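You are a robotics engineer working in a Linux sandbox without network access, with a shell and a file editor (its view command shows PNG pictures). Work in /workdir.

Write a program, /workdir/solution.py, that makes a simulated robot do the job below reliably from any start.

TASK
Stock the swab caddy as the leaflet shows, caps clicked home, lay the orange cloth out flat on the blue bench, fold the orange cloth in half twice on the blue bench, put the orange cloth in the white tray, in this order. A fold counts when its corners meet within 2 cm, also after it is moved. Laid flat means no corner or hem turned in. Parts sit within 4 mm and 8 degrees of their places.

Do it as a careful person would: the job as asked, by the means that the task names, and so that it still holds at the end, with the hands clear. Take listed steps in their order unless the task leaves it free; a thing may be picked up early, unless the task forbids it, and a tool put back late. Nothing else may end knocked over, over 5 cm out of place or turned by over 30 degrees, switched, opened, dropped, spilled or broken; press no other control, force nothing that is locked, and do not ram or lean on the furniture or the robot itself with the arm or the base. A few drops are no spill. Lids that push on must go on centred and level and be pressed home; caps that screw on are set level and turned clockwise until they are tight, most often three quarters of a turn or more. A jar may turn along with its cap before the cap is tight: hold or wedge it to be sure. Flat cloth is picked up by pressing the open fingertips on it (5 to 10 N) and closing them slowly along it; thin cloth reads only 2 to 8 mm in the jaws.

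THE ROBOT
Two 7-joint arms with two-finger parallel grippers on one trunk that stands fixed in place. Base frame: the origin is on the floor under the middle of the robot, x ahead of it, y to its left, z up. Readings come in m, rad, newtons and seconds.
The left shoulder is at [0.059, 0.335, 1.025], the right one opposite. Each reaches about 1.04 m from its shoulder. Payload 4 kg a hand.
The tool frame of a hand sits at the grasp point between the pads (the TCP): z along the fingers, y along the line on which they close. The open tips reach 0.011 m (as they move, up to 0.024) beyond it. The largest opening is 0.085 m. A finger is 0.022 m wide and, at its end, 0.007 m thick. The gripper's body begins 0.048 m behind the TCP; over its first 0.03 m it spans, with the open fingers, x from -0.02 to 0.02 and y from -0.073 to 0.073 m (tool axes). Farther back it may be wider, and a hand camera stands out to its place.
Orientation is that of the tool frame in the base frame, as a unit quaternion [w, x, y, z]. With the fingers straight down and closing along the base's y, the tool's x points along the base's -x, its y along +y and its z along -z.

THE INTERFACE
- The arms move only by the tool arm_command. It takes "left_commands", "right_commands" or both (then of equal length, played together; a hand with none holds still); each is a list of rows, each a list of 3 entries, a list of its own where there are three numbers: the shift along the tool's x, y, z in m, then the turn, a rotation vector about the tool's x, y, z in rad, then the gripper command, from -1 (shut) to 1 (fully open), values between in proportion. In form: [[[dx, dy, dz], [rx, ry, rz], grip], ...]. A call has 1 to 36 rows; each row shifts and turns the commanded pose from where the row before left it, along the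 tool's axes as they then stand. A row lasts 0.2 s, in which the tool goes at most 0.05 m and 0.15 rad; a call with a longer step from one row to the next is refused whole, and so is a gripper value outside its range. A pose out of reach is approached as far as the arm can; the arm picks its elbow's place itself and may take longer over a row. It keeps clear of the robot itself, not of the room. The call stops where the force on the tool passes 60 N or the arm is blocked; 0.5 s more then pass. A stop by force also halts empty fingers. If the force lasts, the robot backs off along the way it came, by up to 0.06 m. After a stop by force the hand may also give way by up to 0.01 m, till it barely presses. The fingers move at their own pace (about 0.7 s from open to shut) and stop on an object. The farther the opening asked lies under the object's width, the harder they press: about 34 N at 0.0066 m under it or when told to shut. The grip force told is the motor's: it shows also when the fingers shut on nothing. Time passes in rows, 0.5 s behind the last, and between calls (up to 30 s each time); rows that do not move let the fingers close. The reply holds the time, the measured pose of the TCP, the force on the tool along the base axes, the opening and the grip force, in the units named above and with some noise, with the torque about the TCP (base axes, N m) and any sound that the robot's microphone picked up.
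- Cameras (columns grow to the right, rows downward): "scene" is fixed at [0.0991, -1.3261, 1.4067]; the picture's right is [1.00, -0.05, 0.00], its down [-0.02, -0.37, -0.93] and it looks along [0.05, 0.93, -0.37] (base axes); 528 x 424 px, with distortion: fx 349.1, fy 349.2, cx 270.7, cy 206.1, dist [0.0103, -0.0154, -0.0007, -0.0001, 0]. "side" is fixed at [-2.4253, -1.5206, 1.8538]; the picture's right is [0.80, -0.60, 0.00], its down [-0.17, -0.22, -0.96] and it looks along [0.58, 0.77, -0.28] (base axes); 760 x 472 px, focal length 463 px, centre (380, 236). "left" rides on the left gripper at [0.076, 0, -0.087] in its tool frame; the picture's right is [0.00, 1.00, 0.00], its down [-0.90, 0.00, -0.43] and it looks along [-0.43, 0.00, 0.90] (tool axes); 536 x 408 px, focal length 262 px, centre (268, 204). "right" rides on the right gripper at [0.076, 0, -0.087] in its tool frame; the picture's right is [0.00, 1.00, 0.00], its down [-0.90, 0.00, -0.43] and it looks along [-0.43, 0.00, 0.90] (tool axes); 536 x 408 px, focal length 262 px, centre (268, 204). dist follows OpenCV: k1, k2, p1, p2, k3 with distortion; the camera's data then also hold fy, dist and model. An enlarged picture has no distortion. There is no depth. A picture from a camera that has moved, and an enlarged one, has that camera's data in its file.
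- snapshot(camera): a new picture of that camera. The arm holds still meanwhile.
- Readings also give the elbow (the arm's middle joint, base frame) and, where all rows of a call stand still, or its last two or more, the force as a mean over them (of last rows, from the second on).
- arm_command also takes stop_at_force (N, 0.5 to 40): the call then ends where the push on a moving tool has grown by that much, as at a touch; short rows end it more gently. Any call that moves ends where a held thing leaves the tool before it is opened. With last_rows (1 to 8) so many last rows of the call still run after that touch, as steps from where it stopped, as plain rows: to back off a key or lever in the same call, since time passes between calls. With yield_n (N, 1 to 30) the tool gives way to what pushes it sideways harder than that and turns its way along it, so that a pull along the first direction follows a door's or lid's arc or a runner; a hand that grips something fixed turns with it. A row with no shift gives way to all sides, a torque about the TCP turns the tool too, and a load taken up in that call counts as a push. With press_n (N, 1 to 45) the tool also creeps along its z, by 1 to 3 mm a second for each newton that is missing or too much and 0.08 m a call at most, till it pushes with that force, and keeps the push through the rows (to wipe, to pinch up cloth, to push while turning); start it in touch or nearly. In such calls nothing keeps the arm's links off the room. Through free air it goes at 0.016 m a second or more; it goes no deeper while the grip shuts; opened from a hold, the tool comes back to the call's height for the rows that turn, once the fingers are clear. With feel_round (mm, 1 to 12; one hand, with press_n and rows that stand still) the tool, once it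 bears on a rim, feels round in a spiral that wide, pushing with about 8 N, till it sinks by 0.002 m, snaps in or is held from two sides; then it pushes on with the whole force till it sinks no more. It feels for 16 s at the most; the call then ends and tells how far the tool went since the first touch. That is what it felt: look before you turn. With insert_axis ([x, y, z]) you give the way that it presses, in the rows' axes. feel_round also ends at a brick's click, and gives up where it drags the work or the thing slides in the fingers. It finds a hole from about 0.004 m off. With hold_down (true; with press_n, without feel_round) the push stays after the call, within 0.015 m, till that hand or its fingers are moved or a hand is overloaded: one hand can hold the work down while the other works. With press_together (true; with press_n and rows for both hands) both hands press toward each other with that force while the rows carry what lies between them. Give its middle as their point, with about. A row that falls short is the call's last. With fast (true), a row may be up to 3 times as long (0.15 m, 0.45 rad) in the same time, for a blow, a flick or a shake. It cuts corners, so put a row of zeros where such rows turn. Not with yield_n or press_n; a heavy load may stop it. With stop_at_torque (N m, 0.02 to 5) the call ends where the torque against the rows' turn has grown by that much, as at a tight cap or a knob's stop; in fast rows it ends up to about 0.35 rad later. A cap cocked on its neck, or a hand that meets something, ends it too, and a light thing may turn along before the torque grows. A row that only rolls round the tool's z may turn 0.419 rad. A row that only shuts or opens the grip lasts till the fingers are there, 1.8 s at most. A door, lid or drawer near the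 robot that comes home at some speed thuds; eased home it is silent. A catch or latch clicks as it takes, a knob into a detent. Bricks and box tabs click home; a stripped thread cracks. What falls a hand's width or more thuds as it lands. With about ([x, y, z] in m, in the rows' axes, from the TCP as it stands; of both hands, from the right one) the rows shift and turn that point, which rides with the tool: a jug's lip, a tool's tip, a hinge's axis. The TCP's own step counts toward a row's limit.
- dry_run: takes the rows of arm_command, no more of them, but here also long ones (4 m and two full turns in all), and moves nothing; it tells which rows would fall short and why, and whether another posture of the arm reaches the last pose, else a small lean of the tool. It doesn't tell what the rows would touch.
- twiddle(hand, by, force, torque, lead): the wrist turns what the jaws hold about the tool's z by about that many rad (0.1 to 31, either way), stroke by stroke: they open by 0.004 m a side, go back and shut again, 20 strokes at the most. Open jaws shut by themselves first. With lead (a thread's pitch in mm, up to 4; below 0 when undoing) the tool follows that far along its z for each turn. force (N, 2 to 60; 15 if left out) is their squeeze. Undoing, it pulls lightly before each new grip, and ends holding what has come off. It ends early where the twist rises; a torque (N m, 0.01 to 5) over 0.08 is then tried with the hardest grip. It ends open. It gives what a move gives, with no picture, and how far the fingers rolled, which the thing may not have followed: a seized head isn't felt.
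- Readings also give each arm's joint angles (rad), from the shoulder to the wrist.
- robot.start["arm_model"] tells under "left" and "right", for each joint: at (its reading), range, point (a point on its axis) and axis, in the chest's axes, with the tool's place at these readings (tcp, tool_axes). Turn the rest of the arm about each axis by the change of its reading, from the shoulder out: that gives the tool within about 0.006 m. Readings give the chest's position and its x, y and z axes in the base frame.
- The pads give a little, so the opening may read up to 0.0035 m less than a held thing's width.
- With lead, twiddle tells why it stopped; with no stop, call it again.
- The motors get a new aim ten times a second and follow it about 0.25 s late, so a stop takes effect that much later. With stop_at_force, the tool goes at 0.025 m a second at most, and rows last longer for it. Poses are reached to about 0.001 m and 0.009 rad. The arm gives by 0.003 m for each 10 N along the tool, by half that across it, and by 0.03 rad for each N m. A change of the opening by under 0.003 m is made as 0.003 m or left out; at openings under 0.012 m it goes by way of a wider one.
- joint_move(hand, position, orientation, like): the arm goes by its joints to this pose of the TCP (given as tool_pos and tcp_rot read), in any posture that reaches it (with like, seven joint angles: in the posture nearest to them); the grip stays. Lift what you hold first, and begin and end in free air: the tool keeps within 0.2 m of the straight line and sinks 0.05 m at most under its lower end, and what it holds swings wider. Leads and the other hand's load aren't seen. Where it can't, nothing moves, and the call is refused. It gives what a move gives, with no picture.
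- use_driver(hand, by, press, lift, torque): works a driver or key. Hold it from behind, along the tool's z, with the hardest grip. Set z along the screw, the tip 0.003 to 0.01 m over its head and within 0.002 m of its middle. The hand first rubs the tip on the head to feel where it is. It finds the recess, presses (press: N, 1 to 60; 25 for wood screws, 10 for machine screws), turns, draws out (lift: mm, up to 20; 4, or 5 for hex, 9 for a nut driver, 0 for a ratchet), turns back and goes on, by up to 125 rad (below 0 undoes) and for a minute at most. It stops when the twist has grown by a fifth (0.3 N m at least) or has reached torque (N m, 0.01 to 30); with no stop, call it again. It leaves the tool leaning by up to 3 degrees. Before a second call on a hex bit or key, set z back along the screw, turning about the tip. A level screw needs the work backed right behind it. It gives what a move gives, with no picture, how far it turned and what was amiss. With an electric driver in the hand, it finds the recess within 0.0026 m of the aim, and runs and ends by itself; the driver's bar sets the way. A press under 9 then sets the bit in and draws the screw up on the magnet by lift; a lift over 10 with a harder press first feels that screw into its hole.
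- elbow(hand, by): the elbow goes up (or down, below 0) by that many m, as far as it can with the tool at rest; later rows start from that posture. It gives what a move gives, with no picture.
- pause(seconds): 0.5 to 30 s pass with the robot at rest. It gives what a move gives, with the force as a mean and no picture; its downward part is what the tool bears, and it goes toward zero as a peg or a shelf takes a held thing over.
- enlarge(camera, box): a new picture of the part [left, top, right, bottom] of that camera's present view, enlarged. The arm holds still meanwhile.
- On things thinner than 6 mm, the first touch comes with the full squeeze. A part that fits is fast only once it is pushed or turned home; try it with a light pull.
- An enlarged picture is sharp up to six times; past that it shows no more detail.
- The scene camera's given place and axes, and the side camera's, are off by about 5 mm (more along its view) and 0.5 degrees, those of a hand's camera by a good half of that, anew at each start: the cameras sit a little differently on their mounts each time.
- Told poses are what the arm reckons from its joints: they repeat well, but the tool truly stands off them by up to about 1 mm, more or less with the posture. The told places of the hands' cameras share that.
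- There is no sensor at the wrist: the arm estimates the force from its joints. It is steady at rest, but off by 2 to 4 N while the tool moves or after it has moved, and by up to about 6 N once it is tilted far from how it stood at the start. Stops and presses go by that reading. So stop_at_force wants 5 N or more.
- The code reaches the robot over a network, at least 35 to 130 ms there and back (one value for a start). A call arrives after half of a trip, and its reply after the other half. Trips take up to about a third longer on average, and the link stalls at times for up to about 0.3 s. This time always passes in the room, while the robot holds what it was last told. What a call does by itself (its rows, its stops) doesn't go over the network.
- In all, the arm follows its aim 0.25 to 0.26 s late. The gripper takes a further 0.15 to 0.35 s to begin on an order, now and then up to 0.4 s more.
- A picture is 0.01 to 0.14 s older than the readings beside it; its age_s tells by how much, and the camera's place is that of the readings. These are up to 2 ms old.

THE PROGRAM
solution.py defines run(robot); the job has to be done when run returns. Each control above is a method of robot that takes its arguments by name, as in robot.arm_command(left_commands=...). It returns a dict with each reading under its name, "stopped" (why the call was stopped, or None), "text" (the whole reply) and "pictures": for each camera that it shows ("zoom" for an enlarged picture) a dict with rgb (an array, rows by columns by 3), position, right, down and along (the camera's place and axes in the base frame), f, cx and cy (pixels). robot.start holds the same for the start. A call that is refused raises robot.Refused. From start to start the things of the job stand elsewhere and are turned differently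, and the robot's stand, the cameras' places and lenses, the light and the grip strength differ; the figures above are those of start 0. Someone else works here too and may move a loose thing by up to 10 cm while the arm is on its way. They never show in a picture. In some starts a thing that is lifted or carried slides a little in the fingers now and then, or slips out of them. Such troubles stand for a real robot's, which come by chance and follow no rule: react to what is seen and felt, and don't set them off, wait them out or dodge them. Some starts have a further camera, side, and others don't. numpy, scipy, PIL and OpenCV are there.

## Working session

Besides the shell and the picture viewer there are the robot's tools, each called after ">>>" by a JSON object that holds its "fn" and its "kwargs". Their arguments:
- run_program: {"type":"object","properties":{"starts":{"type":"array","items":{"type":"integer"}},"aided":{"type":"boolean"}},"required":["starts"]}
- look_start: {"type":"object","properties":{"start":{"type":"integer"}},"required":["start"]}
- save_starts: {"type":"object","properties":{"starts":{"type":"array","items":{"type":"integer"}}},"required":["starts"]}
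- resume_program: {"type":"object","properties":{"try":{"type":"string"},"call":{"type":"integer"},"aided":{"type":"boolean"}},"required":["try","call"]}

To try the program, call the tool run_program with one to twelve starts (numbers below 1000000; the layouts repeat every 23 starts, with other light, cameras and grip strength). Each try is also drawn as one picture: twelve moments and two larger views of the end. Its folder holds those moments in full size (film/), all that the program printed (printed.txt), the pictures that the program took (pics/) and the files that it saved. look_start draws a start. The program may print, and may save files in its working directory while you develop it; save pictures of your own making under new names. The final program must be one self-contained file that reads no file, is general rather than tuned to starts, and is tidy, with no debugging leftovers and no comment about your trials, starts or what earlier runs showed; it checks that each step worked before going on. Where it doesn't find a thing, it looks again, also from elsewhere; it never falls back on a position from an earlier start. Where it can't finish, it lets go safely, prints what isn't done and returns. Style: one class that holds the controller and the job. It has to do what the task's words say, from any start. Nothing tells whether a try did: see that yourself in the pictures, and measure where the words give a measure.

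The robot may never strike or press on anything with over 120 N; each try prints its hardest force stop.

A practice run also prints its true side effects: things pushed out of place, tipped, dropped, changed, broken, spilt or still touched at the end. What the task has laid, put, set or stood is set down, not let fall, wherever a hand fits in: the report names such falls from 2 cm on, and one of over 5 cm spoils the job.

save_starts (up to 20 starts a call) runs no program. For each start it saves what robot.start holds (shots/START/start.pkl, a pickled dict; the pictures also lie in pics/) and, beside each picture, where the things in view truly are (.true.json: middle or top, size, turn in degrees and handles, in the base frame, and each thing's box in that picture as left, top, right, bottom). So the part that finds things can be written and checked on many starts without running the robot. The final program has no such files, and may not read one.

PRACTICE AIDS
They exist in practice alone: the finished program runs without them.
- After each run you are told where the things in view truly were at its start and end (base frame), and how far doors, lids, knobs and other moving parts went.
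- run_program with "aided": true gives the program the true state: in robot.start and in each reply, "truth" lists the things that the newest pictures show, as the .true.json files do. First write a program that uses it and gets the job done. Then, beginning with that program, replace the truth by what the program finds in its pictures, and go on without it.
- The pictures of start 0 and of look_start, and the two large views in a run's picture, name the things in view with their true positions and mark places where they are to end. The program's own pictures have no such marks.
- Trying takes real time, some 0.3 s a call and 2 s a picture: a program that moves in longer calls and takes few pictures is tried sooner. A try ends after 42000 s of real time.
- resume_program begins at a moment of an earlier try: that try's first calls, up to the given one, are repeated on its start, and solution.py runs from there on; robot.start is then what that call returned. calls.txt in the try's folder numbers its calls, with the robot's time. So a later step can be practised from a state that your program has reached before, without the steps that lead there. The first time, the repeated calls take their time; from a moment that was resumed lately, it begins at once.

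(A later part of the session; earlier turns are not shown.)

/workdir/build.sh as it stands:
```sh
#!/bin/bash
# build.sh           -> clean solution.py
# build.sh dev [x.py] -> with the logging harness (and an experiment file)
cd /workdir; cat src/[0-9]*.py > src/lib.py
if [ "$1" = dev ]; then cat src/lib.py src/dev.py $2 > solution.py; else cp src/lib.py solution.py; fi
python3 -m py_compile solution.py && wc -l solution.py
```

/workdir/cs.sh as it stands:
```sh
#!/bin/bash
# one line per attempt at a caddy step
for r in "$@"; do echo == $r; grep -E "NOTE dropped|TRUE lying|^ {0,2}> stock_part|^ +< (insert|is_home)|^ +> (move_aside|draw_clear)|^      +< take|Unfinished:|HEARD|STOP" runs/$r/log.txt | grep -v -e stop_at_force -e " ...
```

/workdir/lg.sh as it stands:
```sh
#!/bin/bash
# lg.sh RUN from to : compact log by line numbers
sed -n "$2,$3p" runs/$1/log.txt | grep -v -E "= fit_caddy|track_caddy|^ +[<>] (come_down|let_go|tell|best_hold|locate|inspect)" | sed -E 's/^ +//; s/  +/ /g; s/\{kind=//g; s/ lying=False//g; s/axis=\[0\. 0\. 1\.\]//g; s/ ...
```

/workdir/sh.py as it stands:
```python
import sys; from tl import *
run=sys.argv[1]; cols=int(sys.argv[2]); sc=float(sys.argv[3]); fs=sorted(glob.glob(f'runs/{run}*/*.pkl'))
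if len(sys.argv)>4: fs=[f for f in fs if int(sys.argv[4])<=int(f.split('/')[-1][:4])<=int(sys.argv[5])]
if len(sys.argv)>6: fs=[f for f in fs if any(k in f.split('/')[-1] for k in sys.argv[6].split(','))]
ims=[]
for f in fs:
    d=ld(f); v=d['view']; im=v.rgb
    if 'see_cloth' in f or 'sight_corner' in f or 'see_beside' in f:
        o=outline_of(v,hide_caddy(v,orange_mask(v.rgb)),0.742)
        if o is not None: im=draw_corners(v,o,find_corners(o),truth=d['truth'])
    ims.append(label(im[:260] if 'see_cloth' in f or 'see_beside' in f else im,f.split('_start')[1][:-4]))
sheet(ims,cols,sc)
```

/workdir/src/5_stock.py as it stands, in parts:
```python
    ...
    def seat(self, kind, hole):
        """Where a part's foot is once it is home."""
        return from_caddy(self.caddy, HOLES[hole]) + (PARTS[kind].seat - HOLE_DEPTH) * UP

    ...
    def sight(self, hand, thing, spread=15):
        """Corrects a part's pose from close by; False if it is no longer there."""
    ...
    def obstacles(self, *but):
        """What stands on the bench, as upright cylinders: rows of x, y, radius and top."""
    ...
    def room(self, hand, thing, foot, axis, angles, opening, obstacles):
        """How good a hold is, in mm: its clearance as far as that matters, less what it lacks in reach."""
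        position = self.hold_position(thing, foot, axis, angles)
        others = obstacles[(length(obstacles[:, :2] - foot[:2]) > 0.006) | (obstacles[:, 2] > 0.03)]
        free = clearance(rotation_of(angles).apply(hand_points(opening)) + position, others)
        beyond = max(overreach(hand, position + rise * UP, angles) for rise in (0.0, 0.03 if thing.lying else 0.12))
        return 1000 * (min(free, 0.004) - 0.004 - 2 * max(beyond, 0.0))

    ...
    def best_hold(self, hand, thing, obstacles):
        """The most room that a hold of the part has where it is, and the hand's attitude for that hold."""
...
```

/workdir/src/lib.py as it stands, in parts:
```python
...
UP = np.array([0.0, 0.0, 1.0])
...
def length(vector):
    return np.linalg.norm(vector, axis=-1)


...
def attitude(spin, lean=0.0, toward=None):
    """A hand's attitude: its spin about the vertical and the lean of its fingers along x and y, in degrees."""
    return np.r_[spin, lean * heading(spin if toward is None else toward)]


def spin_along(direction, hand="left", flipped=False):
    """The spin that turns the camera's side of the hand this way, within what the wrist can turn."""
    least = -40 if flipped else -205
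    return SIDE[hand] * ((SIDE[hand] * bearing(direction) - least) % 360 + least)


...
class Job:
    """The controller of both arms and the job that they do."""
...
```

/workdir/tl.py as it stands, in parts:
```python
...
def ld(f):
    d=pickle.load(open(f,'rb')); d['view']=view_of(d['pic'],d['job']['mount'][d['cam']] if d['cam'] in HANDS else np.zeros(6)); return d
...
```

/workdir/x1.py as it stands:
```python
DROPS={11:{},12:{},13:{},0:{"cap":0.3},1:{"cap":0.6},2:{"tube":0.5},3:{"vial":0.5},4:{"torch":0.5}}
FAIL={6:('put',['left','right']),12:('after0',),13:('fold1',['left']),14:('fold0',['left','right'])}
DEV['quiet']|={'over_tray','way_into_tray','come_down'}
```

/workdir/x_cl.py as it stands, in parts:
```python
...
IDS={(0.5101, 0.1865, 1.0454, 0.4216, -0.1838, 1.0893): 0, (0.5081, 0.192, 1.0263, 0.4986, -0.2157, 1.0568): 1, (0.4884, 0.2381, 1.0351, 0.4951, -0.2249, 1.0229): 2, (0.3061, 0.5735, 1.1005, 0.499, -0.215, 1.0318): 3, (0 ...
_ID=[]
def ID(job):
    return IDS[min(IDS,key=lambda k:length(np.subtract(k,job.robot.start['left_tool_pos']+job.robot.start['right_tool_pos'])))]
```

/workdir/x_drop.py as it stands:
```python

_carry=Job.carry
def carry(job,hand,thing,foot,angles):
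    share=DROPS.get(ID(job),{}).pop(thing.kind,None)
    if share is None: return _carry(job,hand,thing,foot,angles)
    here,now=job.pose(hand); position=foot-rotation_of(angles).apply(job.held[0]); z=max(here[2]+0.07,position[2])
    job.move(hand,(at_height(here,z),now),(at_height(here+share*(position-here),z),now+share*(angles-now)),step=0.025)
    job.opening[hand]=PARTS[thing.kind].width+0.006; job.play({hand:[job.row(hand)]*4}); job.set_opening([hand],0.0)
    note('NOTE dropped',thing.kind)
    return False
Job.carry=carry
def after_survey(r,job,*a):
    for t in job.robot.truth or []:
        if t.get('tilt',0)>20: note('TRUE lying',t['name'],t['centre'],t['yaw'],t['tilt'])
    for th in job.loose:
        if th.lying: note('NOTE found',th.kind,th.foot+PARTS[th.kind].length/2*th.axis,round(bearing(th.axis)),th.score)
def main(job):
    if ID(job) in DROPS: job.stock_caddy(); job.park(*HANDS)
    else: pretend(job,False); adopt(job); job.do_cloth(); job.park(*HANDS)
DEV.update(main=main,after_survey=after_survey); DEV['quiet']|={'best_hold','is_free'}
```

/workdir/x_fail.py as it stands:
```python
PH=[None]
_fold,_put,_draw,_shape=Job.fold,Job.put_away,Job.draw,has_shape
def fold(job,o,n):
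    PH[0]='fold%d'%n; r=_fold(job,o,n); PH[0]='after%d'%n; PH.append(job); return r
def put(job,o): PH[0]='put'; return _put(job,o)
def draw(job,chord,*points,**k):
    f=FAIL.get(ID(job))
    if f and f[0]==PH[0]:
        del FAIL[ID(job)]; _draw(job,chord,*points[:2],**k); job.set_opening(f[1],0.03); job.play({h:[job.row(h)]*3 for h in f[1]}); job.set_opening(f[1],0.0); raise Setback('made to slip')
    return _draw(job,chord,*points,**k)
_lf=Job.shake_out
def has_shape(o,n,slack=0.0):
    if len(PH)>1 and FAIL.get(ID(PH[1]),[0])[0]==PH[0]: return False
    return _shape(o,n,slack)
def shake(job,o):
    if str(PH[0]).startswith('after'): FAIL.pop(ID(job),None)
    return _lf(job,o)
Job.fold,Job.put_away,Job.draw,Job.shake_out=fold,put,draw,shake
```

```bash
cd /workdir && python3 - <<'E'
s=open('x_fail.py').read()
i=s.index('def ID(job):'); j=s.index('PH=[None]')
s=s[:i]+'''def ID(job):
    me=job.robot.start['left_tool_pos']+job.robot.start['right_tool_pos']
    k=min(IDS,key=lambda k:length(np.subtract(k,me)))
    return IDS[k] if length(np.subtract(k,me))<0.0005 else -1
'''+s[j:]
open('x_fail.py','w').write(s)
E
sed -i '1s/.*/DROPS={**{k:{} for k in range(-1,23)},5:{"cap":0.5},6:{"swab":0.3},7:{"spray":0.5},8:{"cap":0.15},9:{"swab":0.7},10:{"tube":0.15}}/' x1.py && ./build.sh dev "x_cl.py x1.py x_drop.py x_fail.py"
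```

```text
1899 solution.py
Traceback (most recent call last):
  File "<stdin>", line 2, in <module>
ValueError: substring not found
```

>>> {"fn": "run_program", "kwargs": {"starts": [103,104,105,5,6,7,8,9,10], "aided": true}}

```text
start 103: the program ran to its end; ended at 456 s after 341 calls; force stops 0; side effects: none; picture: runs/075_start103/film.png
truly, at the start (base frame, m): alcohol spray middle [0.685, 0.375, 0.799], turned -90.0 degrees; swab tube middle [0.6, 0.375, 0.785], turned -90.0 degrees; swab tube middle [0.6, 0.325, 0.785], turned -90.0 degrees; inspection torch middle [0.685, 0.25, 0.79], turned -90.0 degrees; die brush middle [0.689, 0.19, 0.754], turned -90.0 degrees; test strip vial middle [0.733, 0.33, 0.776], turned -90.0 degrees; spray cap middle [0.685, 0.312, 0.762], turned -90.0 degrees; test swab middle [0.6, 0.257, 0.786], turned -90.0 degrees; test swab middle [0.603, 0.204, 0.786], turned -90.0 degrees; orange cloth middle [0.745, -0.082, 0.76], its own corners [[0.823, -0.037, 0.741], [0.801, -0.12, 0.741], [0.777, -0.111, 0.785], [0.708, 0.019, 0.741]], 24% lying open; blue bench top [0.81, 0.05, 0.74], turned -90.0 degrees; white tray top [0.741, -0.379, 0.744], turned -114.0 degrees
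truly, at the end (base frame, m): alcohol spray middle [0.808, 0.357, 0.805], turned -90.0 degrees; swab tube middle [0.822, 0.305, 0.791], turned -91.0 degrees; swab tube middle [0.822, 0.259, 0.791], turned -90.0 degrees; inspection torch middle [0.822, 0.212, 0.796], turned -89.0 degrees; die brush middle [0.786, 0.236, 0.805], turned -90.0 degrees; test strip vial middle [0.787, 0.281, 0.782], turned -90.0 degrees; spray cap middle [0.808, 0.357, 0.847], turned -90.0 degrees; test swab middle [0.822, 0.305, 0.811], turned -91.0 degrees; test swab middle [0.822, 0.259, 0.811], turned -89.0 degrees; orange cloth middle [0.745, -0.082, 0.76], its own corners [[0.823, -0.037, 0.741], [0.801, -0.12, 0.741], [0.777, -0.111, 0.785], [0.708, 0.019, 0.741]], 24% lying open; blue bench top [0.81, 0.05, 0.74], turned -90.0 degrees; white tray top [0.741, -0.379, 0.744], turned -114.0 degrees; caddy board middle [0.71, 0.288, 0.769], turned -90.0 degrees; cloth tray middle [0.741, -0.379, 0.752], turned -114.0 degrees; swab caddy middle [0.808, 0.289, 0.765], turned -90.0 degrees

start 104: the program ran to its end; ended at 409 s after 307 calls; force stops 0; side effects: none; picture: runs/075_start104/film.png
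truly, at the start (base frame, m): alcohol spray middle [0.685, 0.375, 0.799], turned -90.0 degrees; swab tube middle [0.6, 0.375, 0.785], turned -90.0 degrees; swab tube middle [0.6, 0.325, 0.785], turned -90.0 degrees; inspection torch middle [0.685, 0.25, 0.79], turned -90.0 degrees; die brush middle [0.689, 0.19, 0.754], turned -90.0 degrees; test strip vial middle [0.733, 0.33, 0.776], turned -90.0 degrees; spray cap middle [0.685, 0.312, 0.762], turned -90.0 degrees; test swab middle [0.599, 0.258, 0.786], turned -90.0 degrees; test swab middle [0.602, 0.204, 0.786], turned -90.0 degrees; orange cloth middle [0.745, -0.081, 0.76], its own corners [[0.823, -0.037, 0.741], [0.801, -0.12, 0.741], [0.777, -0.111, 0.785], [0.708, 0.019, 0.741]], 24% lying open; blue bench top [0.81, 0.05, 0.74], turned -90.0 degrees; white tray top [0.697, -0.401, 0.744], turned -66.0 degrees
truly, at the end (base frame, m): alcohol spray middle [0.809, 0.357, 0.805], turned -91.0 degrees; swab tube middle [0.824, 0.305, 0.791], turned -89.0 degrees; swab tube middle [0.824, 0.26, 0.791], turned -89.0 degrees; inspection torch middle [0.824, 0.214, 0.796], turned -89.0 degrees; die brush middle [0.789, 0.236, 0.804], turned -89.0 degrees; test strip vial middle [0.789, 0.282, 0.782], turned -89.0 degrees; spray cap middle [0.809, 0.357, 0.847], turned -90.0 degrees; test swab middle [0.824, 0.305, 0.811], turned -89.0 degrees; test swab middle [0.824, 0.26, 0.811], turned -91.0 degrees; orange cloth middle [0.745, -0.081, 0.76], its own corners [[0.823, -0.037, 0.741], [0.801, -0.12, 0.741], [0.777, -0.111, 0.785], [0.708, 0.019, 0.741]], 24% lying open; blue bench top [0.81, 0.05, 0.74], turned -90.0 degrees; white tray top [0.697, -0.401, 0.744], turned -66.0 degrees; caddy board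 middle [0.71, 0.288, 0.769], turned -89.0 degrees; cloth tray middle [0.697, -0.401, 0.752], turned -66.0 degrees; swab caddy middle [0.81, 0.289, 0.765], turned -89.0 degrees
truly, parts that move: pink mailer left inner wall turns from 90 (shut) to 0 (open) degrees: 0 at the start, 0 to 0 on the way, 0 at the end; pink mailer left outer wall turns from 90 (shut) to 0 (open) degrees: -0 at the start, -0 to -0 on the way, -0 at the end; pink mailer front wall turns from 90 (shut) to 0 (open) degrees: 0 at the start, 0 to 0 on the way, 0 at the end

start 105: the program ran to its end; ended at 426 s after 320 calls; force stops 0; side effects: none; picture: runs/075_start105/film.png
truly, at the start (base frame, m): alcohol spray middle [0.685, 0.375, 0.799], turned -90.0 degrees; swab tube middle [0.6, 0.375, 0.785], turned -90.0 degrees; swab tube middle [0.6, 0.325, 0.785], turned -90.0 degrees; inspection torch middle [0.685, 0.25, 0.79], turned -90.0 degrees; die brush middle [0.689, 0.19, 0.754], turned -90.0 degrees; test strip vial middle [0.733, 0.33, 0.776], turned -90.0 degrees; test swab middle [0.6, 0.257, 0.786], turned -90.0 degrees; test swab middle [0.603, 0.204, 0.786], turned -90.0 degrees; orange cloth middle [0.745, -0.082, 0.76], its own corners [[0.823, -0.037, 0.741], [0.801, -0.12, 0.741], [0.777, -0.111, 0.785], [0.708, 0.019, 0.741]], 24% lying open; blue bench top [0.81, 0.05, 0.74], turned -90.0 degrees; white tray top [0.664, -0.369, 0.744], turned -94.0 degrees; cloth tray middle [0.664, -0.369, 0.752], turned -94.0 degrees
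truly, at the end (base frame, m): alcohol spray middle [0.808, 0.357, 0.805], turned -90.0 degrees; swab tube middle [0.823, 0.305, 0.791], turned -90.0 degrees; swab tube middle [0.823, 0.259, 0.791], turned -91.0 degrees; inspection torch middle [0.824, 0.212, 0.796], turned -90.0 degrees; die brush middle [0.787, 0.235, 0.804], turned -90.0 degrees; test strip vial middle [0.788, 0.282, 0.782], turned -90.0 degrees; spray cap middle [0.808, 0.357, 0.847], turned -89.0 degrees; test swab middle [0.823, 0.305, 0.811], turned -90.0 degrees; test swab middle [0.823, 0.259, 0.811], turned -93.0 degrees; orange cloth middle [0.745, -0.082, 0.76], its own corners [[0.823, -0.037, 0.741], [0.801, -0.12, 0.741], [0.777, -0.111, 0.785], [0.708, 0.019, 0.741]], 24% lying open; blue bench top [0.81, 0.05, 0.74], turned -90.0 degrees; white tray top [0.664, -0.369, 0.744], turned -94.0 degrees; cloth tray middle [0.664, -0.369, 0.752], turned -94.0 degrees; caddy board middle [0.71, 0.287, 0.769], turned -89.0 degrees; swab caddy middle [0.809, 0.289, 0.765], turned -90.0 degrees
truly, parts that move: pink mailer left inner wall turns from 90 (shut) to 0 (open) degrees: 0 at the start, 0 to 0 on the way, 0 at the end; pink mailer back wall turns from 90 (shut) to 0 (open) degrees: -0 at the start, -0 to -0 on the way, -0 at the end; pink mailer right outer wall turns from 90 (shut) to 0 (open) degrees: -0 at the start, -0 to -0 on the way, -0 at the end

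start 5: the program ran to its end; ended at 491 s after 366 calls; force stops 0; side effects: none; picture: runs/075_start5/film.png
truly, at the start (base frame, m): alcohol spray middle [0.685, 0.375, 0.799], turned -90.0 degrees; swab tube middle [0.6, 0.375, 0.785], turned -90.0 degrees; swab tube middle [0.6, 0.325, 0.785], turned -90.0 degrees; inspection torch middle [0.685, 0.25, 0.79], turned -90.0 degrees; die brush middle [0.689, 0.19, 0.754], turned -90.0 degrees; test strip vial middle [0.733, 0.33, 0.776], turned -90.0 degrees; spray cap middle [0.685, 0.312, 0.762], turned -90.0 degrees; test swab middle [0.6, 0.257, 0.786], turned -90.0 degrees; test swab middle [0.603, 0.204, 0.786], turned -90.0 degrees; orange cloth middle [0.745, -0.082, 0.76], its own corners [[0.823, -0.037, 0.741], [0.801, -0.12, 0.741], [0.777, -0.111, 0.785], [0.708, 0.019, 0.741]], 24% lying open; blue bench top [0.81, 0.05, 0.74], turned -90.0 degrees; white tray top [0.718, -0.308, 0.744], turned -70.0 degrees; caddy board middle [0.71, 0.29, 0.769], turned -90.0 degrees; cloth tray middle [0.718, -0.308, 0.752], turned -70.0 degrees; swab caddy middle [0.81, 0.29, 0.765], turned -90.0 degrees
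truly, at the end (base frame, m): alcohol spray middle [0.81, 0.358, 0.805], turned -89.0 degrees; swab tube middle [0.823, 0.305, 0.791], turned -90.0 degrees; swab tube middle [0.824, 0.259, 0.791], turned -90.0 degrees; inspection torch middle [0.824, 0.214, 0.796], turned -89.0 degrees; die brush middle [0.788, 0.236, 0.804], turned -90.0 degrees; test strip vial middle [0.789, 0.283, 0.782], turned -89.0 degrees; spray cap middle [0.81, 0.358, 0.847], turned -168.0 degrees; test swab middle [0.823, 0.305, 0.811], turned -92.0 degrees; test swab middle [0.824, 0.259, 0.811], turned -96.0 degrees; orange cloth middle [0.745, -0.082, 0.76], its own corners [[0.823, -0.037, 0.741], [0.801, -0.12, 0.741], [0.777, -0.111, 0.785], [0.708, 0.019, 0.741]], 24% lying open; blue bench top [0.81, 0.05, 0.74], turned -90.0 degrees; white tray top [0.718, -0.308, 0.744], turned -70.0 degrees; caddy board middle [0.71, 0.288, 0.769], turned -89.0 degrees; cloth tray middle [0.718, -0.308, 0.752], turned -70.0 degrees; swab caddy middle [0.81, 0.289, 0.765], turned -90.0 degrees
truly, parts that move: pink mailer front wall turns from 90 (shut) to 0 (open) degrees: 0 at the start, 0 to 0 on the way, 0 at the end; pink mailer right front ear turns from 90 (shut) to 0 (open) degrees: -0 at the start, -0 to -0 on the way, -0 at the end

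start 6: the program ran to its end; ended at 526 s after 385 calls; force stops 0; side effects: none; picture: runs/075_start6/film.png
truly, at the start (base frame, m): alcohol spray middle [0.685, 0.375, 0.799], turned -90.0 degrees; swab tube middle [0.6, 0.375, 0.785], turned -90.0 degrees; swab tube middle [0.6, 0.325, 0.785], turned -90.0 degrees; inspection torch middle [0.685, 0.25, 0.79], turned -90.0 degrees; die brush middle [0.689, 0.19, 0.754], turned -90.0 degrees; test strip vial middle [0.733, 0.33, 0.776], turned -90.0 degrees; spray cap middle [0.685, 0.312, 0.762], turned -90.0 degrees; test swab middle [0.6, 0.257, 0.786], turned -90.0 degrees; test swab middle [0.603, 0.204, 0.786], turned -90.0 degrees; orange cloth middle [0.745, -0.082, 0.76], its own corners [[0.823, -0.037, 0.741], [0.801, -0.12, 0.741], [0.777, -0.111, 0.785], [0.708, 0.019, 0.741]], 24% lying open; blue bench top [0.81, 0.05, 0.74], turned -90.0 degrees; white tray top [0.724, -0.369, 0.744], turned -74.0 degrees; caddy board middle [0.71, 0.29, 0.769], turned -90.0 degrees; swab caddy middle [0.81, 0.29, 0.765], turned -90.0 degrees
truly, at the end (base frame, m): alcohol spray middle [0.808, 0.356, 0.805], turned -90.0 degrees; swab tube middle [0.823, 0.304, 0.791], turned -89.0 degrees; swab tube middle [0.824, 0.258, 0.791], turned -90.0 degrees; inspection torch middle [0.825, 0.212, 0.796], turned -89.0 degrees; die brush middle [0.788, 0.234, 0.805], turned -89.0 degrees; test strip vial middle [0.789, 0.28, 0.782], turned -89.0 degrees; spray cap middle [0.808, 0.356, 0.847], turned -135.0 degrees; test swab middle [0.823, 0.304, 0.811], turned 165.0 degrees; test swab middle [0.824, 0.258, 0.811], turned -101.0 degrees; orange cloth middle [0.745, -0.082, 0.76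], its own corners [[0.823, -0.037, 0.741], [0.801, -0.12, 0.741], [0.777, -0.111, 0.785], [0.708, 0.019, 0.741]], 24% lying open; blue bench top [0.81, 0.05, 0.74], turned -90.0 degrees; white tray top [0.724, -0.369, 0.744], turned -74.0 degrees; caddy board middle [0.71, 0.286, 0.769], turned -89.0 degrees; cloth tray middle [0.724, -0.369, 0.752], turned -74.0 degrees; swab caddy middle [0.81, 0.288, 0.765], turned -89.0 degrees
truly, parts that move: pink mailer left front ear turns from 90 (shut) to 0 (open) degrees: -0 at the start, -0 to -0 on the way, -0 at the end; pink mailer front wall turns from 90 (shut) to 0 (open) degrees: 0 at the start, 0 to 0 on the way, 0 at the end; pink mailer right front ear turns from 90 (shut) to 0 (open) degrees: -0 at the start, -0 to -0 on the way, -0 at the end; pink mailer back wall turns from 90 (shut) to 0 (open) degrees: -0 at the start, -0 to -0 on the way, -0 at the end

start 7: the program ran to its end; ended at 477 s after 346 calls; force stops 0; side effects: none; picture: runs/075_start7/film.png
truly, at the start (base frame, m): alcohol spray middle [0.685, 0.375, 0.799], turned -90.0 degrees; swab tube middle [0.6, 0.375, 0.785], turned -90.0 degrees; swab tube middle [0.6, 0.325, 0.785], turned -90.0 degrees; inspection torch middle [0.685, 0.25, 0.79], turned -90.0 degrees; die brush middle [0.689, 0.19, 0.754], turned -90.0 degrees; test strip vial middle [0.733, 0.33, 0.776], turned -90.0 degrees; spray cap middle [0.685, 0.312, 0.762], turned -90.0 degrees; orange cloth middle [0.744, -0.082, 0.761], its own corners [[0.823, -0.037, 0.741], [0.801, -0.122, 0.741], [0.766, -0.117, 0.79], [0.71, 0.017, 0.744]], 22% lying open; blue bench top [0.81, 0.05, 0.74], turned -90.0 degrees; white tray top [0.764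, -0.3, 0.744], turned -129.0 degrees; cloth tray middle [0.764, -0.3, 0.752], turned -129.0 degrees
truly, at the end (base frame, m): alcohol spray middle [0.807, 0.358, 0.805], turned -79.0 degrees; swab tube middle [0.822, 0.305, 0.791], turned -90.0 degrees; swab tube middle [0.823, 0.26, 0.791], turned -87.0 degrees; inspection torch middle [0.823, 0.213, 0.796], turned -89.0 degrees; die brush middle [0.788, 0.236, 0.805], turned -89.0 degrees; test strip vial middle [0.787, 0.282, 0.782], turned -90.0 degrees; spray cap middle [0.807, 0.358, 0.847], turned -90.0 degrees; test swab middle [0.822, 0.305, 0.811], turned -90.0 degrees; test swab middle [0.823, 0.26, 0.811], turned -89.0 degrees; orange cloth middle [0.744, -0.082, 0.761], its own corners [[0.823, -0.037, 0.741], [0.801, -0.122, 0.741], [0.766, -0.117, 0.79], [0.71, 0.017, 0.744]], 22% lying open; blue bench top [0.81, 0.05, 0.74], turned -90.0 degrees; white tray top [0.764, -0.3, 0.744], turned -129.0 degrees; caddy board middle [0.71, 0.288, 0.769], turned -89.0 degrees; cloth tray middle [0.764, -0.3, 0.752], turned -129.0 degrees; swab caddy middle [0.809, 0.289, 0.765], turned -89.0 degrees

start 8: the program ran to its end; ended at 634 s after 451 calls; force stops 0; side effects: none; picture: runs/075_start8/film.png
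truly, at the start (base frame, m): alcohol spray middle [0.685, 0.375, 0.799], turned -90.0 degrees; swab tube middle [0.6, 0.375, 0.785], turned -90.0 degrees; swab tube middle [0.6, 0.325, 0.785], turned -90.0 degrees; inspection torch middle [0.685, 0.25, 0.79], turned -90.0 degrees; die brush middle [0.689, 0.19, 0.754], turned -90.0 degrees; test strip vial middle [0.733, 0.33, 0.776], turned -90.0 degrees; spray cap middle [0.685, 0.312, 0.762], turned -90.0 degrees; test swab middle [0.599, 0.258, 0.786], turned -90.0 degrees; test swab middle [0.602, 0.204, 0.786], turned -90.0 degrees; orange cloth middle [0.745, -0.081, 0.76], its own corners [[0.823, -0.037, 0.741], [0.801, -0.12, 0.741], [0.777, -0.111, 0.785], [0.708, 0.019, 0.741]], 24% lying open; blue bench top [0.81, 0.05, 0.74], turned -90.0 degrees; white tray top [0.74, -0.351, 0.744], turned -75.0 degrees
truly, at the end (base frame, m): alcohol spray middle [0.81, 0.358, 0.805], turned -83.0 degrees; swab tube middle [0.824, 0.305, 0.791], turned -91.0 degrees; swab tube middle [0.825, 0.259, 0.791], turned -101.0 degrees; inspection torch middle [0.825, 0.213, 0.796], turned -89.0 degrees; die brush middle [0.789, 0.236, 0.804], turned -90.0 degrees; test strip vial middle [0.79, 0.282, 0.782], turned -91.0 degrees; spray cap middle [0.81, 0.358, 0.847], turned 169.0 degrees; test swab middle [0.824, 0.305, 0.811], turned -90.0 degrees; test swab middle [0.825, 0.259, 0.811], turned -71.0 degrees; orange cloth middle [0.745, -0.081, 0.76], its own corners [[0.823, -0.037, 0.741], [0.801, -0.12, 0.741], [0.777, -0.111, 0.785], [0.708, 0.019, 0.741]], 24% lying open; blue bench top [0.81, 0.05, 0.74], turned -90.0 degrees; white tray top [0.74, -0.351, 0.744], turned -75.0 degrees; caddy board middle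 [0.71, 0.288, 0.769], turned -90.0 degrees; cloth tray middle [0.74, -0.351, 0.752], turned -75.0 degrees; swab caddy middle [0.811, 0.289, 0.765], turned -90.0 degrees
truly, parts that move: pink mailer left inner wall turns from 90 (shut) to 0 (open) degrees: 0 at the start, 0 to 0 on the way, 0 at the end; pink mailer left front ear turns from 90 (shut) to 0 (open) degrees: -0 at the start, -0 to -0 on the way, -0 at the end; pink mailer left outer wall turns from 90 (shut) to 0 (open) degrees: -0 at the start, -0 to -0 on the way, -0 at the end; pink mailer front wall turns from 90 (shut) to 0 (open) degrees: 0 at the start, 0 to 0 on the way, 0 at the end

start 9: the program ran to its end; ended at 426 s after 303 calls; force stops 0; side effects: none; picture: runs/075_start9/film.png
truly, at the start (base frame, m): alcohol spray middle [0.685, 0.375, 0.799], turned -90.0 degrees; swab tube middle [0.6, 0.375, 0.785], turned -90.0 degrees; swab tube middle [0.6, 0.325, 0.785], turned -90.0 degrees; inspection torch middle [0.685, 0.25, 0.79], turned -90.0 degrees; die brush middle [0.689, 0.19, 0.754], turned -90.0 degrees; test strip vial middle [0.733, 0.33, 0.776], turned -90.0 degrees; spray cap middle [0.685, 0.312, 0.762], turned -90.0 degrees; test swab middle [0.6, 0.257, 0.786], turned -90.0 degrees; test swab middle [0.603, 0.204, 0.786], turned -90.0 degrees; orange cloth middle [0.745, -0.082, 0.76], its own corners [[0.823, -0.037, 0.741], [0.801, -0.12, 0.741], [0.777, -0.111, 0.785], [0.708, 0.019, 0.741]], 24% lying open; blue bench top [0.81, 0.05, 0.74], turned -90.0 degrees; white tray top [0.728, -0.435, 0.744], turned -91.0 degrees; caddy board middle [0.71, 0.29, 0.769], turned -90.0 degrees; swab caddy middle [0.81, 0.29, 0.765],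 turned -90.0 degrees; cloth tray middle [0.728, -0.435, 0.752], turned -91.0 degrees
truly, at the end (base frame, m): alcohol spray middle [0.684, 0.377, 0.799], turned -90.0 degrees; swab tube middle [0.823, 0.307, 0.791], turned -90.0 degrees; swab tube middle [0.822, 0.261, 0.791], turned -90.0 degrees; inspection torch middle [0.683, 0.252, 0.79], turned -91.0 degrees; die brush middle [0.686, 0.192, 0.754], turned -90.0 degrees; test strip vial middle [0.732, 0.332, 0.776], turned -90.0 degrees; spray cap middle [0.683, 0.317, 0.762], turned -91.0 degrees; test swab middle [0.71, 0.301, 0.757], turned -69.0 degrees; orange cloth middle [0.745, -0.082, 0.76], its own corners [[0.823, -0.037, 0.741], [0.801, -0.12, 0.741], [0.777, -0.111, 0.785], [0.708, 0.019, 0.741]], 24% lying open; blue bench top [0.81, 0.05, 0.74], turned -90.0 degrees; white tray top [0.728, -0.435, 0.744], turned -91.0 degrees; caddy board middle [0.708, 0.292, 0.769], turned -91.0 degrees; swab caddy middle [0.809, 0.291, 0.765], turned -90.0 degrees; caddy leaflet middle [1.001, 0.365, 0.873], turned -92.0 degrees; cloth tray middle [0.728, -0.435, 0.752], turned -91.0 degrees; pink mailer front wall middle [0.7, 0.137, 0.501], turned to 0.0 degrees (shut 90.0, open 0.0)
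truly, parts that move: pink mailer front wall turns from 90 (shut) to 0 (open) degrees: 0 at the start, 0 to 0 on the way, 0 at the end

start 10: the program ran to its end; ended at 424 s after 326 calls; force stops 0; side effects: none; picture: runs/075_start10/film.png
truly, at the start (base frame, m): alcohol spray middle [0.685, 0.375, 0.799], turned -90.0 degrees; swab tube middle [0.6, 0.375, 0.785], turned -90.0 degrees; swab tube middle [0.6, 0.325, 0.785], turned -90.0 degrees; inspection torch middle [0.685, 0.25, 0.79], turned -90.0 degrees; die brush middle [0.689, 0.19, 0.754], turned -90.0 degrees; test strip vial middle [0.733, 0.33, 0.776], turned -90.0 degrees; spray cap middle [0.685, 0.312, 0.762], turned -90.0 degrees; test swab middle [0.6, 0.257, 0.786], turned -90.0 degrees; test swab middle [0.603, 0.204, 0.786], turned -90.0 degrees; orange cloth middle [0.745, -0.082, 0.76], its own corners [[0.823, -0.037, 0.741], [0.801, -0.12, 0.741], [0.777, -0.111, 0.785], [0.708, 0.019, 0.741]], 24% lying open; blue bench top [0.81, 0.05, 0.74], turned -90.0 degrees; white tray top [0.675, -0.37, 0.744], turned -81.0 degrees; caddy board middle [0.71, 0.29, 0.769], turned -90.0 degrees; swab caddy middle [0.81, 0.29, 0.765], turned -90.0 degrees
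truly, at the end (base frame, m): alcohol spray middle [0.809, 0.357, 0.805], turned -90.0 degrees; swab tube middle [0.824, 0.305, 0.791], turned -89.0 degrees; swab tube middle [0.824, 0.26, 0.791], turned -88.0 degrees; inspection torch middle [0.825, 0.214, 0.796], turned -90.0 degrees; die brush middle [0.788, 0.236, 0.804], turned -89.0 degrees; test strip vial middle [0.789, 0.282, 0.782], turned -89.0 degrees; spray cap middle [0.809, 0.357, 0.847], turned -90.0 degrees; test swab middle [0.824, 0.305, 0.811], turned -61.0 degrees; test swab middle [0.824, 0.26, 0.811], turned -90.0 degrees; orange cloth middle [0.745, -0.082, 0.76], its own corners [[0.823, -0.037, 0.741], [0.801, -0.12, 0.741], [0.777, -0.111, 0.785], [0.708, 0.019, 0.741]], 24% lying open; blue bench top [0.81, 0.05, 0.74], turned -90.0 degrees; white tray top [0.675, -0.37, 0.744], turned -81.0 degrees; cloth tray middle [0.675, -0.37, 0.752], turned -81.0 degrees; caddy board middle [0.71, 0.288, 0.769], turned -89.0 degrees; swab caddy middle [0.81, 0.289, 0.765], turned -89.0 degrees
truly, parts that move: pink mailer left front ear turns from 90 (shut) to 0 (open) degrees: -0 at the start, -0 to -0 on the way, -0 at the end; pink mailer front wall turns from 90 (shut) to 0 (open) degrees: 0 at the start, 0 to 0 on the way, 0 at the end
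```

```bash
cd /workdir; ./cs.sh 075_start{103,104,105,5,6,7,8,9,10} | grep -v -E "^[a-z]+: take T \|(#[0-9]+ HEARD snap \|)? insert T \| is_home T \|$"; grep -n "def ID" *.py
```

```text
== 075_start103

brush: move_aside brush 0.638 0.188 T | take T |
== 075_start104

brush: take F |
brush: take T |#299 STOP stopped in row 3 (left hand): it sank and bears again, or is | insert T | is_home T |
== 075_start105

brush: move_aside brush 0.638 0.186 T | take T |
== 075_start5

cap: take T | NOTE dropped cap | insert F | is_home F |
cap: spray cap (0.719, 0.403, 0.761) -167 89 | take T | insert T | is_home T | take T | insert T | is_home T |
brush: move_aside brush 0.638 0.187 T | take T |
== 075_start6

swab: take T |#106 HEARD thud | NOTE dropped swab | insert F | is_home F |
swab: test swab (0.654, 0.299, 0.757) -166 90 | move_aside cap 0.684 0.310 F | take T |
swab: test swab (0.654, 0.299, 0.757) -166 90 | move_aside swab 0.663 0.260 T | take T |
swab: test swab (0.7, 0.086, 0.749) -91 90 | take T | insert T | is_home T | take T | insert T | is_home T |
== 075_start7

spray: take T | NOTE dropped spray | insert F | is_home F |
brush: move_aside brush 0.637 0.189 T | take T |
brush: take T |#338 STOP stopped in row 3 (left hand): it sank and bears again, or is | insert T | is_home T |
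== 075_start8

tube: take T |#79 STOP stopped in row 11 (left hand): the held thing the tool; the c | insert F | is_home F |
cap: take T |#222 HEARD thud | NOTE dropped cap | insert F | is_home F |
cap: spray cap (0.704, 0.353, 0.762) -8 90 | move_aside vial 0.733 0.329 F | take T |
cap: spray cap (0.704, 0.353, 0.762) -8 90 | take T | insert F | is_home F |
cap: spray cap (0.633, 0.482, 0.754) 90 90 | take T | insert T | is_home T | take T |#367 HEARD snap | insert T | is_home T |
== 075_start9

swab: take T |#115 HEARD thud | NOTE dropped swab | insert F | is_home F |
swab: test swab (0.705, 0.299, 0.757) -69 90 | draw_clear swab 0.743 0.316 T |
swab: test swab (0.708, 0.299, 0.757) -69 90 | draw_clear swab 0.745 0.316 T |
swab: test swab (0.71, 0.3, 0.757) -69 90 | draw_clear swab 0.747 0.316 T |
swab: test swab (0.71, 0.3, 0.757) -69 90 | draw_clear swab 0.748 0.317 T |
swab: test swab (0.71, 0.3, 0.757) -69 90 | draw_clear swab 0.747 0.317 T |
swab: test swab (0.71, 0.3, 0.757) -69 90 | draw_clear swab 0.747 0.316 T |
swab: test swab (0.71, 0.3, 0.757) -69 90 | draw_clear swab 0.748 0.317 T |
swab: test swab (0.71, 0.3, 0.757) -69 90 | draw_clear swab 0.747 0.316 T |
swab: test swab (0.71, 0.3, 0.757) -69 90 | draw_clear swab 0.747 0.316 T |
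swab: test swab (0.71, 0.301, 0.757) -69 90 | draw_clear swab 0.748 0.317 T |
swab: test swab (0.71, 0.301, 0.757) -69 90 | draw_clear swab 0.748 0.317 T |<run_path>.Unfinished: the swab is not home in the caddy |
== 075_start10

tube: take T | NOTE dropped tube | insert F | is_home F |
solution.py:1857:def ID(job):
x_cl.py:37:def ID(job):
```

```bash
cd /workdir && ./cs.sh 073_start1* | grep -c "move_aside brush"; grep -n "draw_clear" runs/075_start9/log.txt | head -4; n=$(grep -n "> draw_clear" runs/075_start9/log.txt | head -1 | cut -d: -f1); ./lg.sh 075_start9 $((n-26)) $((n+10)); python3 sh.py 075_start9 3 0.8 118 135
```

```text
0
301:        > draw_clear left {kind=swab foot=[0.7434 0.3166 0.758 ] axis=[-0.9347 -0.3553  0.    ] lying=True score=0.5877}
308:        < draw_clear None
355:        > draw_clear left {kind=swab foot=[0.7459 0.3167 0.758 ] axis=[-0.9325 -0.3611  0.    ] lying=True score=0.6026}
362:        < draw_clear None
= find_part (brush, True) brush foot=[0.6367 0.1956 0.7555] axis=[ 0.9999 -0.0123 0. ] lying=True s=0.9313}
= find_part (swab, False) swab foot=[0.6026 0.211 0.749 ]  s=0.9678}
= find_part (swab, True) swab foot=[0.7429 0.3154 0.758 ] axis=[-0.9433 -0.3319 0. ] lying=True s=0.5877}
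= find_part (swab, False) swab foot=[0.6762 0.2934 0.749 ]  s=0.2226}
= find_part (swab, True) swab foot=[0.7429 0.3154 0.758 ] axis=[-0.9433 -0.3319 0. ] lying=True s=0.5877}
= find_part (vial, False) vial foot=[0.7341 0.336 0.749 ]  s=0.712}
= find_part (vial, True) vial foot=[0.7147 0.3099 0.7605] axis=[0.5617 0.8273 0. ] lying=True s=0.2526}
= find_part (torch, False) torch foot=[0.6841 0.256 0.749 ]  s=0.5806}
= find_part (torch, True) torch foot=[0.7229 0.3217 0.7625] axis=[ 0.9148 -0.404 0. ] lying=True s=0.3113}
< survey None
TRUE lying die brush (0.687, 0.192, 0.754) -90 90
TRUE lying test swab (0.705, 0.299, 0.757) -69 90
NOTE found brush [0.6872 0.195 0.7555] -1 0.9313
NOTE found swab [0.7071 0.3028 0.758 ] -161 0.5877
#131 t177.1 l [0.6516, 0.3044, 0.9152] F[-0.6, -0.1, 0.0] op 0.0851 
> sight swab foot=[0.7429 0.3154 0.758 ] axis=[-0.9433 -0.3319 0. ] lying=True s=0.5877} 180
#133 pic 0133_sight
= find_part (swab, True) swab foot=[0.7434 0.3166 0.758 ] axis=[-0.9347 -0.3553 0. ] lying=True s=0.9315}
< sight True
> transfer swab foot=[0.7434 0.3166 0.758 ] axis=[-0.9347 -0.3553 0. ] lying=True s=0.5877} left tube
> plan_transfer swab foot=[0.7434 0.3166 0.758 ] axis=[-0.9347 -0.3553 0. ] lying=True s=0.5877} [0.8246 0.3097 0.774 ] <(28, 4)>
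< plan_transfer None
> make_room swab foot=[0.7434 0.3166 0.758 ] axis=[-0.9347 -0.3553 0. ] lying=True s=0.5877}
> draw_clear swab foot=[0.7434 0.3166 0.758 ] axis=[-0.9347 -0.3553 0. ] lying=True s=0.5877}
#134 t182.5 l [0.6794, 0.2953, 0.8305] F[-0.2, -1.8, 0.5] op 0.0000 
#135 t185.3 l [0.68, 0.292, 0.7905] F[-0.9, -0.3, 1.6] op 0.0000 stop_at_force=6 STOP r10 touch
#136 t186.8 l [0.6799, 0.2922, 0.7904] F[-1.7, -0.3, 4.2] op 0.0000 press_n=5 
#137 t188.6 l [0.6509, 0.2812, 0.7858] F[-0.3, 1.1, 0.7] op 0.0000 press_n=5 
#138 t189.9 l [0.6517, 0.2812, 0.8018] F[-1.3, 0.6, -1.4] op 0.0000 
#139 t191.8 l [0.6518, 0.2819, 0.9194] F[-0.3, 0.2, 1.5] op 0.0000 
< draw_clear None
< make_room None
< transfer False
< stock_part False
```

View /workdir/v/m.png

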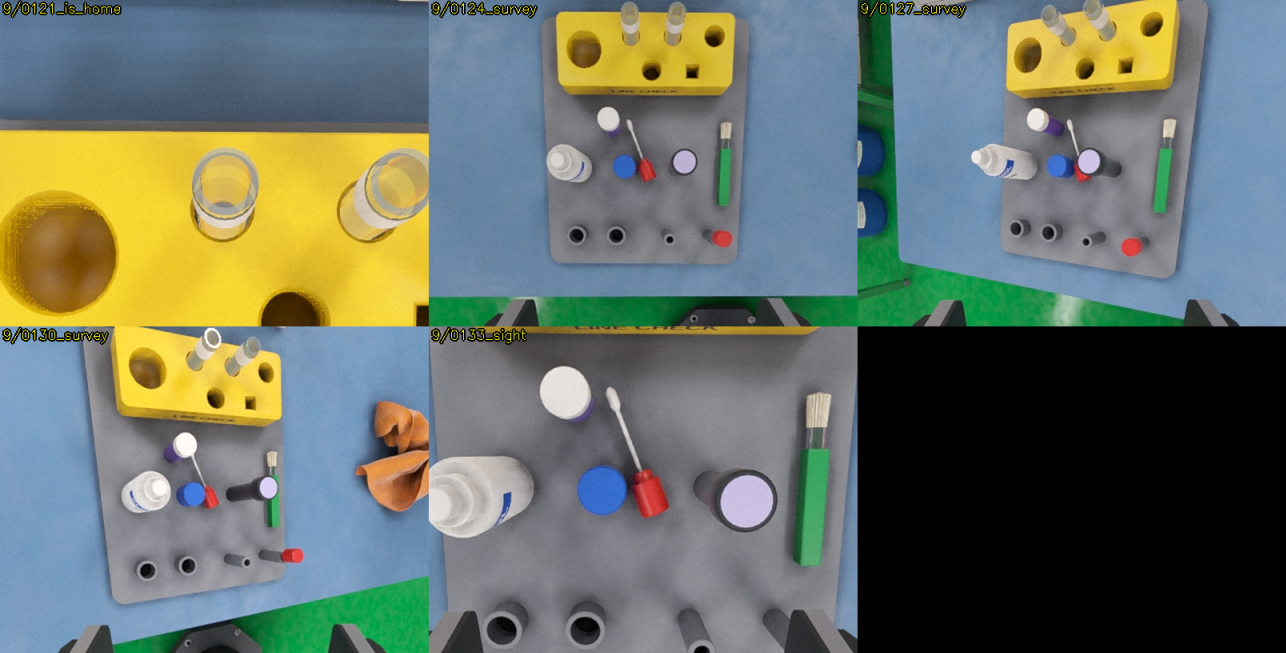

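```bash
cd /workdir && cat t8.py | head -40; n=$(grep -n "> move_aside" runs/075_start105/log.txt | head -1 | cut -d: -f1); ./lg.sh 075_start105 $((n-12)) $((n+3)); grep -n "plan_transfer.*brush" -A1 runs/073_start10[0-3]/log.txt | cut -c1-220; diff <(sed -n '/def plan_transfer/,/def take/p;/def room/,/def plan_tr/p;/def obstacles/,/def hold_pos/p' old/src_073/5_stock.py) <(sed -n '/def plan_transfer/,/def take/p;/def room/,/def plan_tr/p;/def obstacles/,/def hold_pos/p' src/5_stock.py)
```

```text
from tl import *
import re, lib
class R: start={}
def surveys(d):
    L=open(d+'/log.txt').read()
    return [re.findall(r'pic (\d+_survey)',m) for m in re.findall(r'> survey left(?: 0)?\n(.*?)< survey',L,re.S)]
def replay(d,S):
    Ds=[ld(f'{d}/{g}.pkl') for g in S]; job=Job(R); vars(job).update(Ds[-1]['job']); it=iter([D['view'] for D in Ds])
    job.look=lambda *a:next(it); job.travel=lambda *a:0; job.survey('left',0.0); return job,Ds[-1]['truth']
def sights(d,kind):
    L=open(d+'/log.txt').read()
    for m in re.finditer(r'> sight left \{kind=(%s) foot=\[(.*?)\] axis=\[(.*?)\] lying=True.*\n.*pic (\S+)'%kind,L):
        D=ld(f'{d}/{m[4]}.pkl'); job=Job(R); vars(job).update(D['job']); job.look=lambda *a:D['view']
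        th=SimpleNamespace(kind=m[1],foot=np.fromstring(m[2],sep=' '),axis=np.fromstring(m[3],sep=' '),lying=True)
        out=[]; fp=lib.find_part; lib.find_part=lambda *a:(out.append(fp(*a)),out[-1])[1]; job.sight('left',th); lib.find_part=fp
        yield m[4][:4],out[0]
show=lambda th:(np.round(1000*(th.foot+PARTS[th.kind].length/2*th.axis)[:2]).astype(int).tolist(),th.lying and round(bearing(th.axis)),round(float(th.score),2))
if __name__=='__main__':
  d='runs/069_start0'
  for r in (0.0134,0.0168):
    PARTS['torch'].flanks=[(0.068,0.084,r,'black',False)]; print(r)
    for S in surveys(d)[1:7:2]: print([show(t) for t in replay(d,S)[0].loose if t.kind=='torch'],end=' ')
    print(); print([(n,show(t)) for n,t in list(sights(d,'torch'))[:8]])
#273 t328.3 l [0.6311, 0.1866, 0.9097] F[-0.1, 1.3, 0.8] op 0.0853 
> sight brush foot=[0.6366 0.1873 0.754 ] axis=[ 1. -0.006 0. ] lying=True s=0.9118} 180
#275 pic 0275_sight
= find_part (brush, True) brush foot=[0.638 0.1865 0.754 ] axis=[1. 0.009 0. ] lying=True s=0.8882}
< sight True
> transfer brush foot=[0.638 0.1865 0.754 ] axis=[1. 0.009 0. ] lying=True s=0.9118} brush
> plan_transfer brush foot=[0.638 0.1865 0.754 ] axis=[1. 0.009 0. ] lying=True s=0.9118} [0.7874 0.2349 0.7535] <(21, 4)>
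< plan_transfer None
> make_room brush foot=[0.638 0.1865 0.754 ] axis=[1. 0.009 0. ] lying=True s=0.9118}
> move_aside brush foot=[0.638 0.1865 0.754 ] axis=[1. 0.009 0. ] lying=True s=0.9118} [0.5157 0. 0. ]
> take brush foot=[0.638 0.1865 0.754 ] axis=[1. 0.009 0. ] lying=True s=0.9118} [0.5157 0. 0. ]
#276 t331.3 l [0.7, 0.1868, 0.8994] F[0.1, -0.5, 0.4] op 0.0252 
#277 t332.1 l [0.7, 0.1868, 0.8996] F[0.1, -0.4, 0.5] op 0.0252 
runs/073_start100/log.txt:596:      > plan_transfer left {kind=brush foot=[0.6386 0.1879 0.7536] axis=[0.9999 0.0124 0.    ] lying=True score=0.8995} [0.789  0.236  0.7531] <(21, 4)>
runs/073_start100/log.txt-597-      < plan_transfer ([ 0.7104 -9.9992 -0.124 ], [ 0.3939 79.9981  0.55  ])
--
runs/073_start101/log.txt:598:      > plan_transfer left {kind=brush foot=[0.6375 0.1887 0.7532] axis=[1.     0.0059 0.    ] lying=True score=0.9023} [0.7874 0.2369 0.7527] <(21, 4)>
runs/073_start101/log.txt-599-      < plan_transfer ([ 0.3375 -9.9998 -0.0589], [ 1.0897 79.9855  1.5214])
--
runs/073_start101/log.txt:641:      > plan_transfer left {kind=brush foot=[0.6278 0.252  0.7532] axis=[0.998  0.0625 0.    ] lying=True score=0.9824} [0.788  0.2369 0.7527] <(21, 4)>
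runs/073_start101/log.txt-642-      < plan_transfer ([ 3.5807 -9.9805 -0.6245], [ 1.0186 79.9874  1.4221])
--
runs/073_start102/log.txt:838:      > plan_transfer left {kind=brush foot=[0.638  0.1873 0.7541] axis=[1.     0.0055 0.    ] lying=True score=0.8832} [0.7884 0.235  0.7536] <(21, 4)>
runs/073_start102/log.txt-839-      < plan_transfer ([ 0.3179 -9.9998 -0.0555], [ 0.4106 79.9979  0.5733])
--
runs/073_start103/log.txt:780:      > plan_transfer left {kind=brush foot=[0.6385 0.1876 0.7543] axis=[0.9999 0.0102 0.    ] lying=True score=0.9825} [0.7881 0.2356 0.7538] <(21, 4)>
runs/073_start103/log.txt-781-      < plan_transfer ([ 0.5836 -9.9995 -0.1018], [ 1.2649 79.9805  1.766 ])
```

```bash
cd /workdir && cat > t18.py <<'E'
from t8 import *
def J(f):
    D=ld(f); job=Job(R); vars(job).update(D['job']); return job
for f in ['runs/075_start105/0275_sight.pkl']+sorted(glob.glob('runs/073_start100/*sight.pkl'))[-2:-1]:
    job=J(f); th=[t for t in job.loose if t.kind=='brush'][0]; ob=job.obstacles(th); seat=job.seat('brush','brush')
    print(f,th.foot,job.holders,job.caddy)
    for lean in (80,70,60):
        print(lean,job.room('left',th,seat,UP,attitude(job.caddy[3],lean),0.02,ob),job.room('left',th,th.foot,th.axis,attitude(spin_along(th.axis),lean-90),0.025,ob))
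job=J('runs/075_start9/0133_sight.pkl'); th=[t for t in job.loose if t.kind=='swab' and t.lying][0]
print(job.best_hold('left',th,job.obstacles(th)))
for o in job.loose: print(o.kind,o.foot,job.best_hold('left',th,job.obstacles(th,o))[0],job.best_hold('left',o,job.obstacles(o)))
E
python3 t18.py
```

```text
runs/075_start105/0275_sight.pkl [0.637 0.187 0.754] [(array([-0.212, -0.034]), 0.05), (array([-0.207, -0.087]), 0.05), (array([-0.21 ,  0.086]), 0.02), (array([-0.211,  0.035]), 0.02)] [0.809 0.288 0.781 0.068]
80 0.0 -4.104716685547597
70 0.0 -111.2634243996636
60 0.0 -205.96299540983102
runs/073_start100/0270_sight.pkl [0.639 0.188 0.754] [(array([-0.211, -0.034]), 0.05), (array([-0.206, -0.086]), 0.05), (array([-0.21 ,  0.035]), 0.02), (array([-0.21 ,  0.086]), 0.02)] [0.811 0.289 0.781 0.394]
80 0.0 -4.672132117350823
70 0.0 -115.68989728556308
60 0.0 -209.54134266974887
(np.float64(-12.736363883626291), array([-160.614,   -0.   ,   -0.   ]))
spray [0.687 0.381 0.749] -12.736363883626291 (0.0, array([ 0., 20.,  0.]))
cap [0.686 0.321 0.749] -11.247936797024831 (np.float64(-5.739777744774008), array([90.,  0., 20.]))
brush [0.637 0.196 0.755] -12.736363883626291 (np.float64(-5.743985334114129), array([-0.702, -9.999,  0.123]))
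swab [0.603 0.211 0.749] -12.736363883626291 (0.0, array([ 0., 20.,  0.]))
swab [0.743 0.315 0.758] -12.736363883626291 (np.float64(-12.736363883626291), array([-160.614,   -0.   ,   -0.   ]))
vial [0.734 0.336 0.749] -12.736363883626291 (0.0, array([-30.   ,  17.321, -10.   ]))
torch [0.684 0.256 0.749] -12.736363883626291 (0.0, array([ 0., 20.,  0.]))
```

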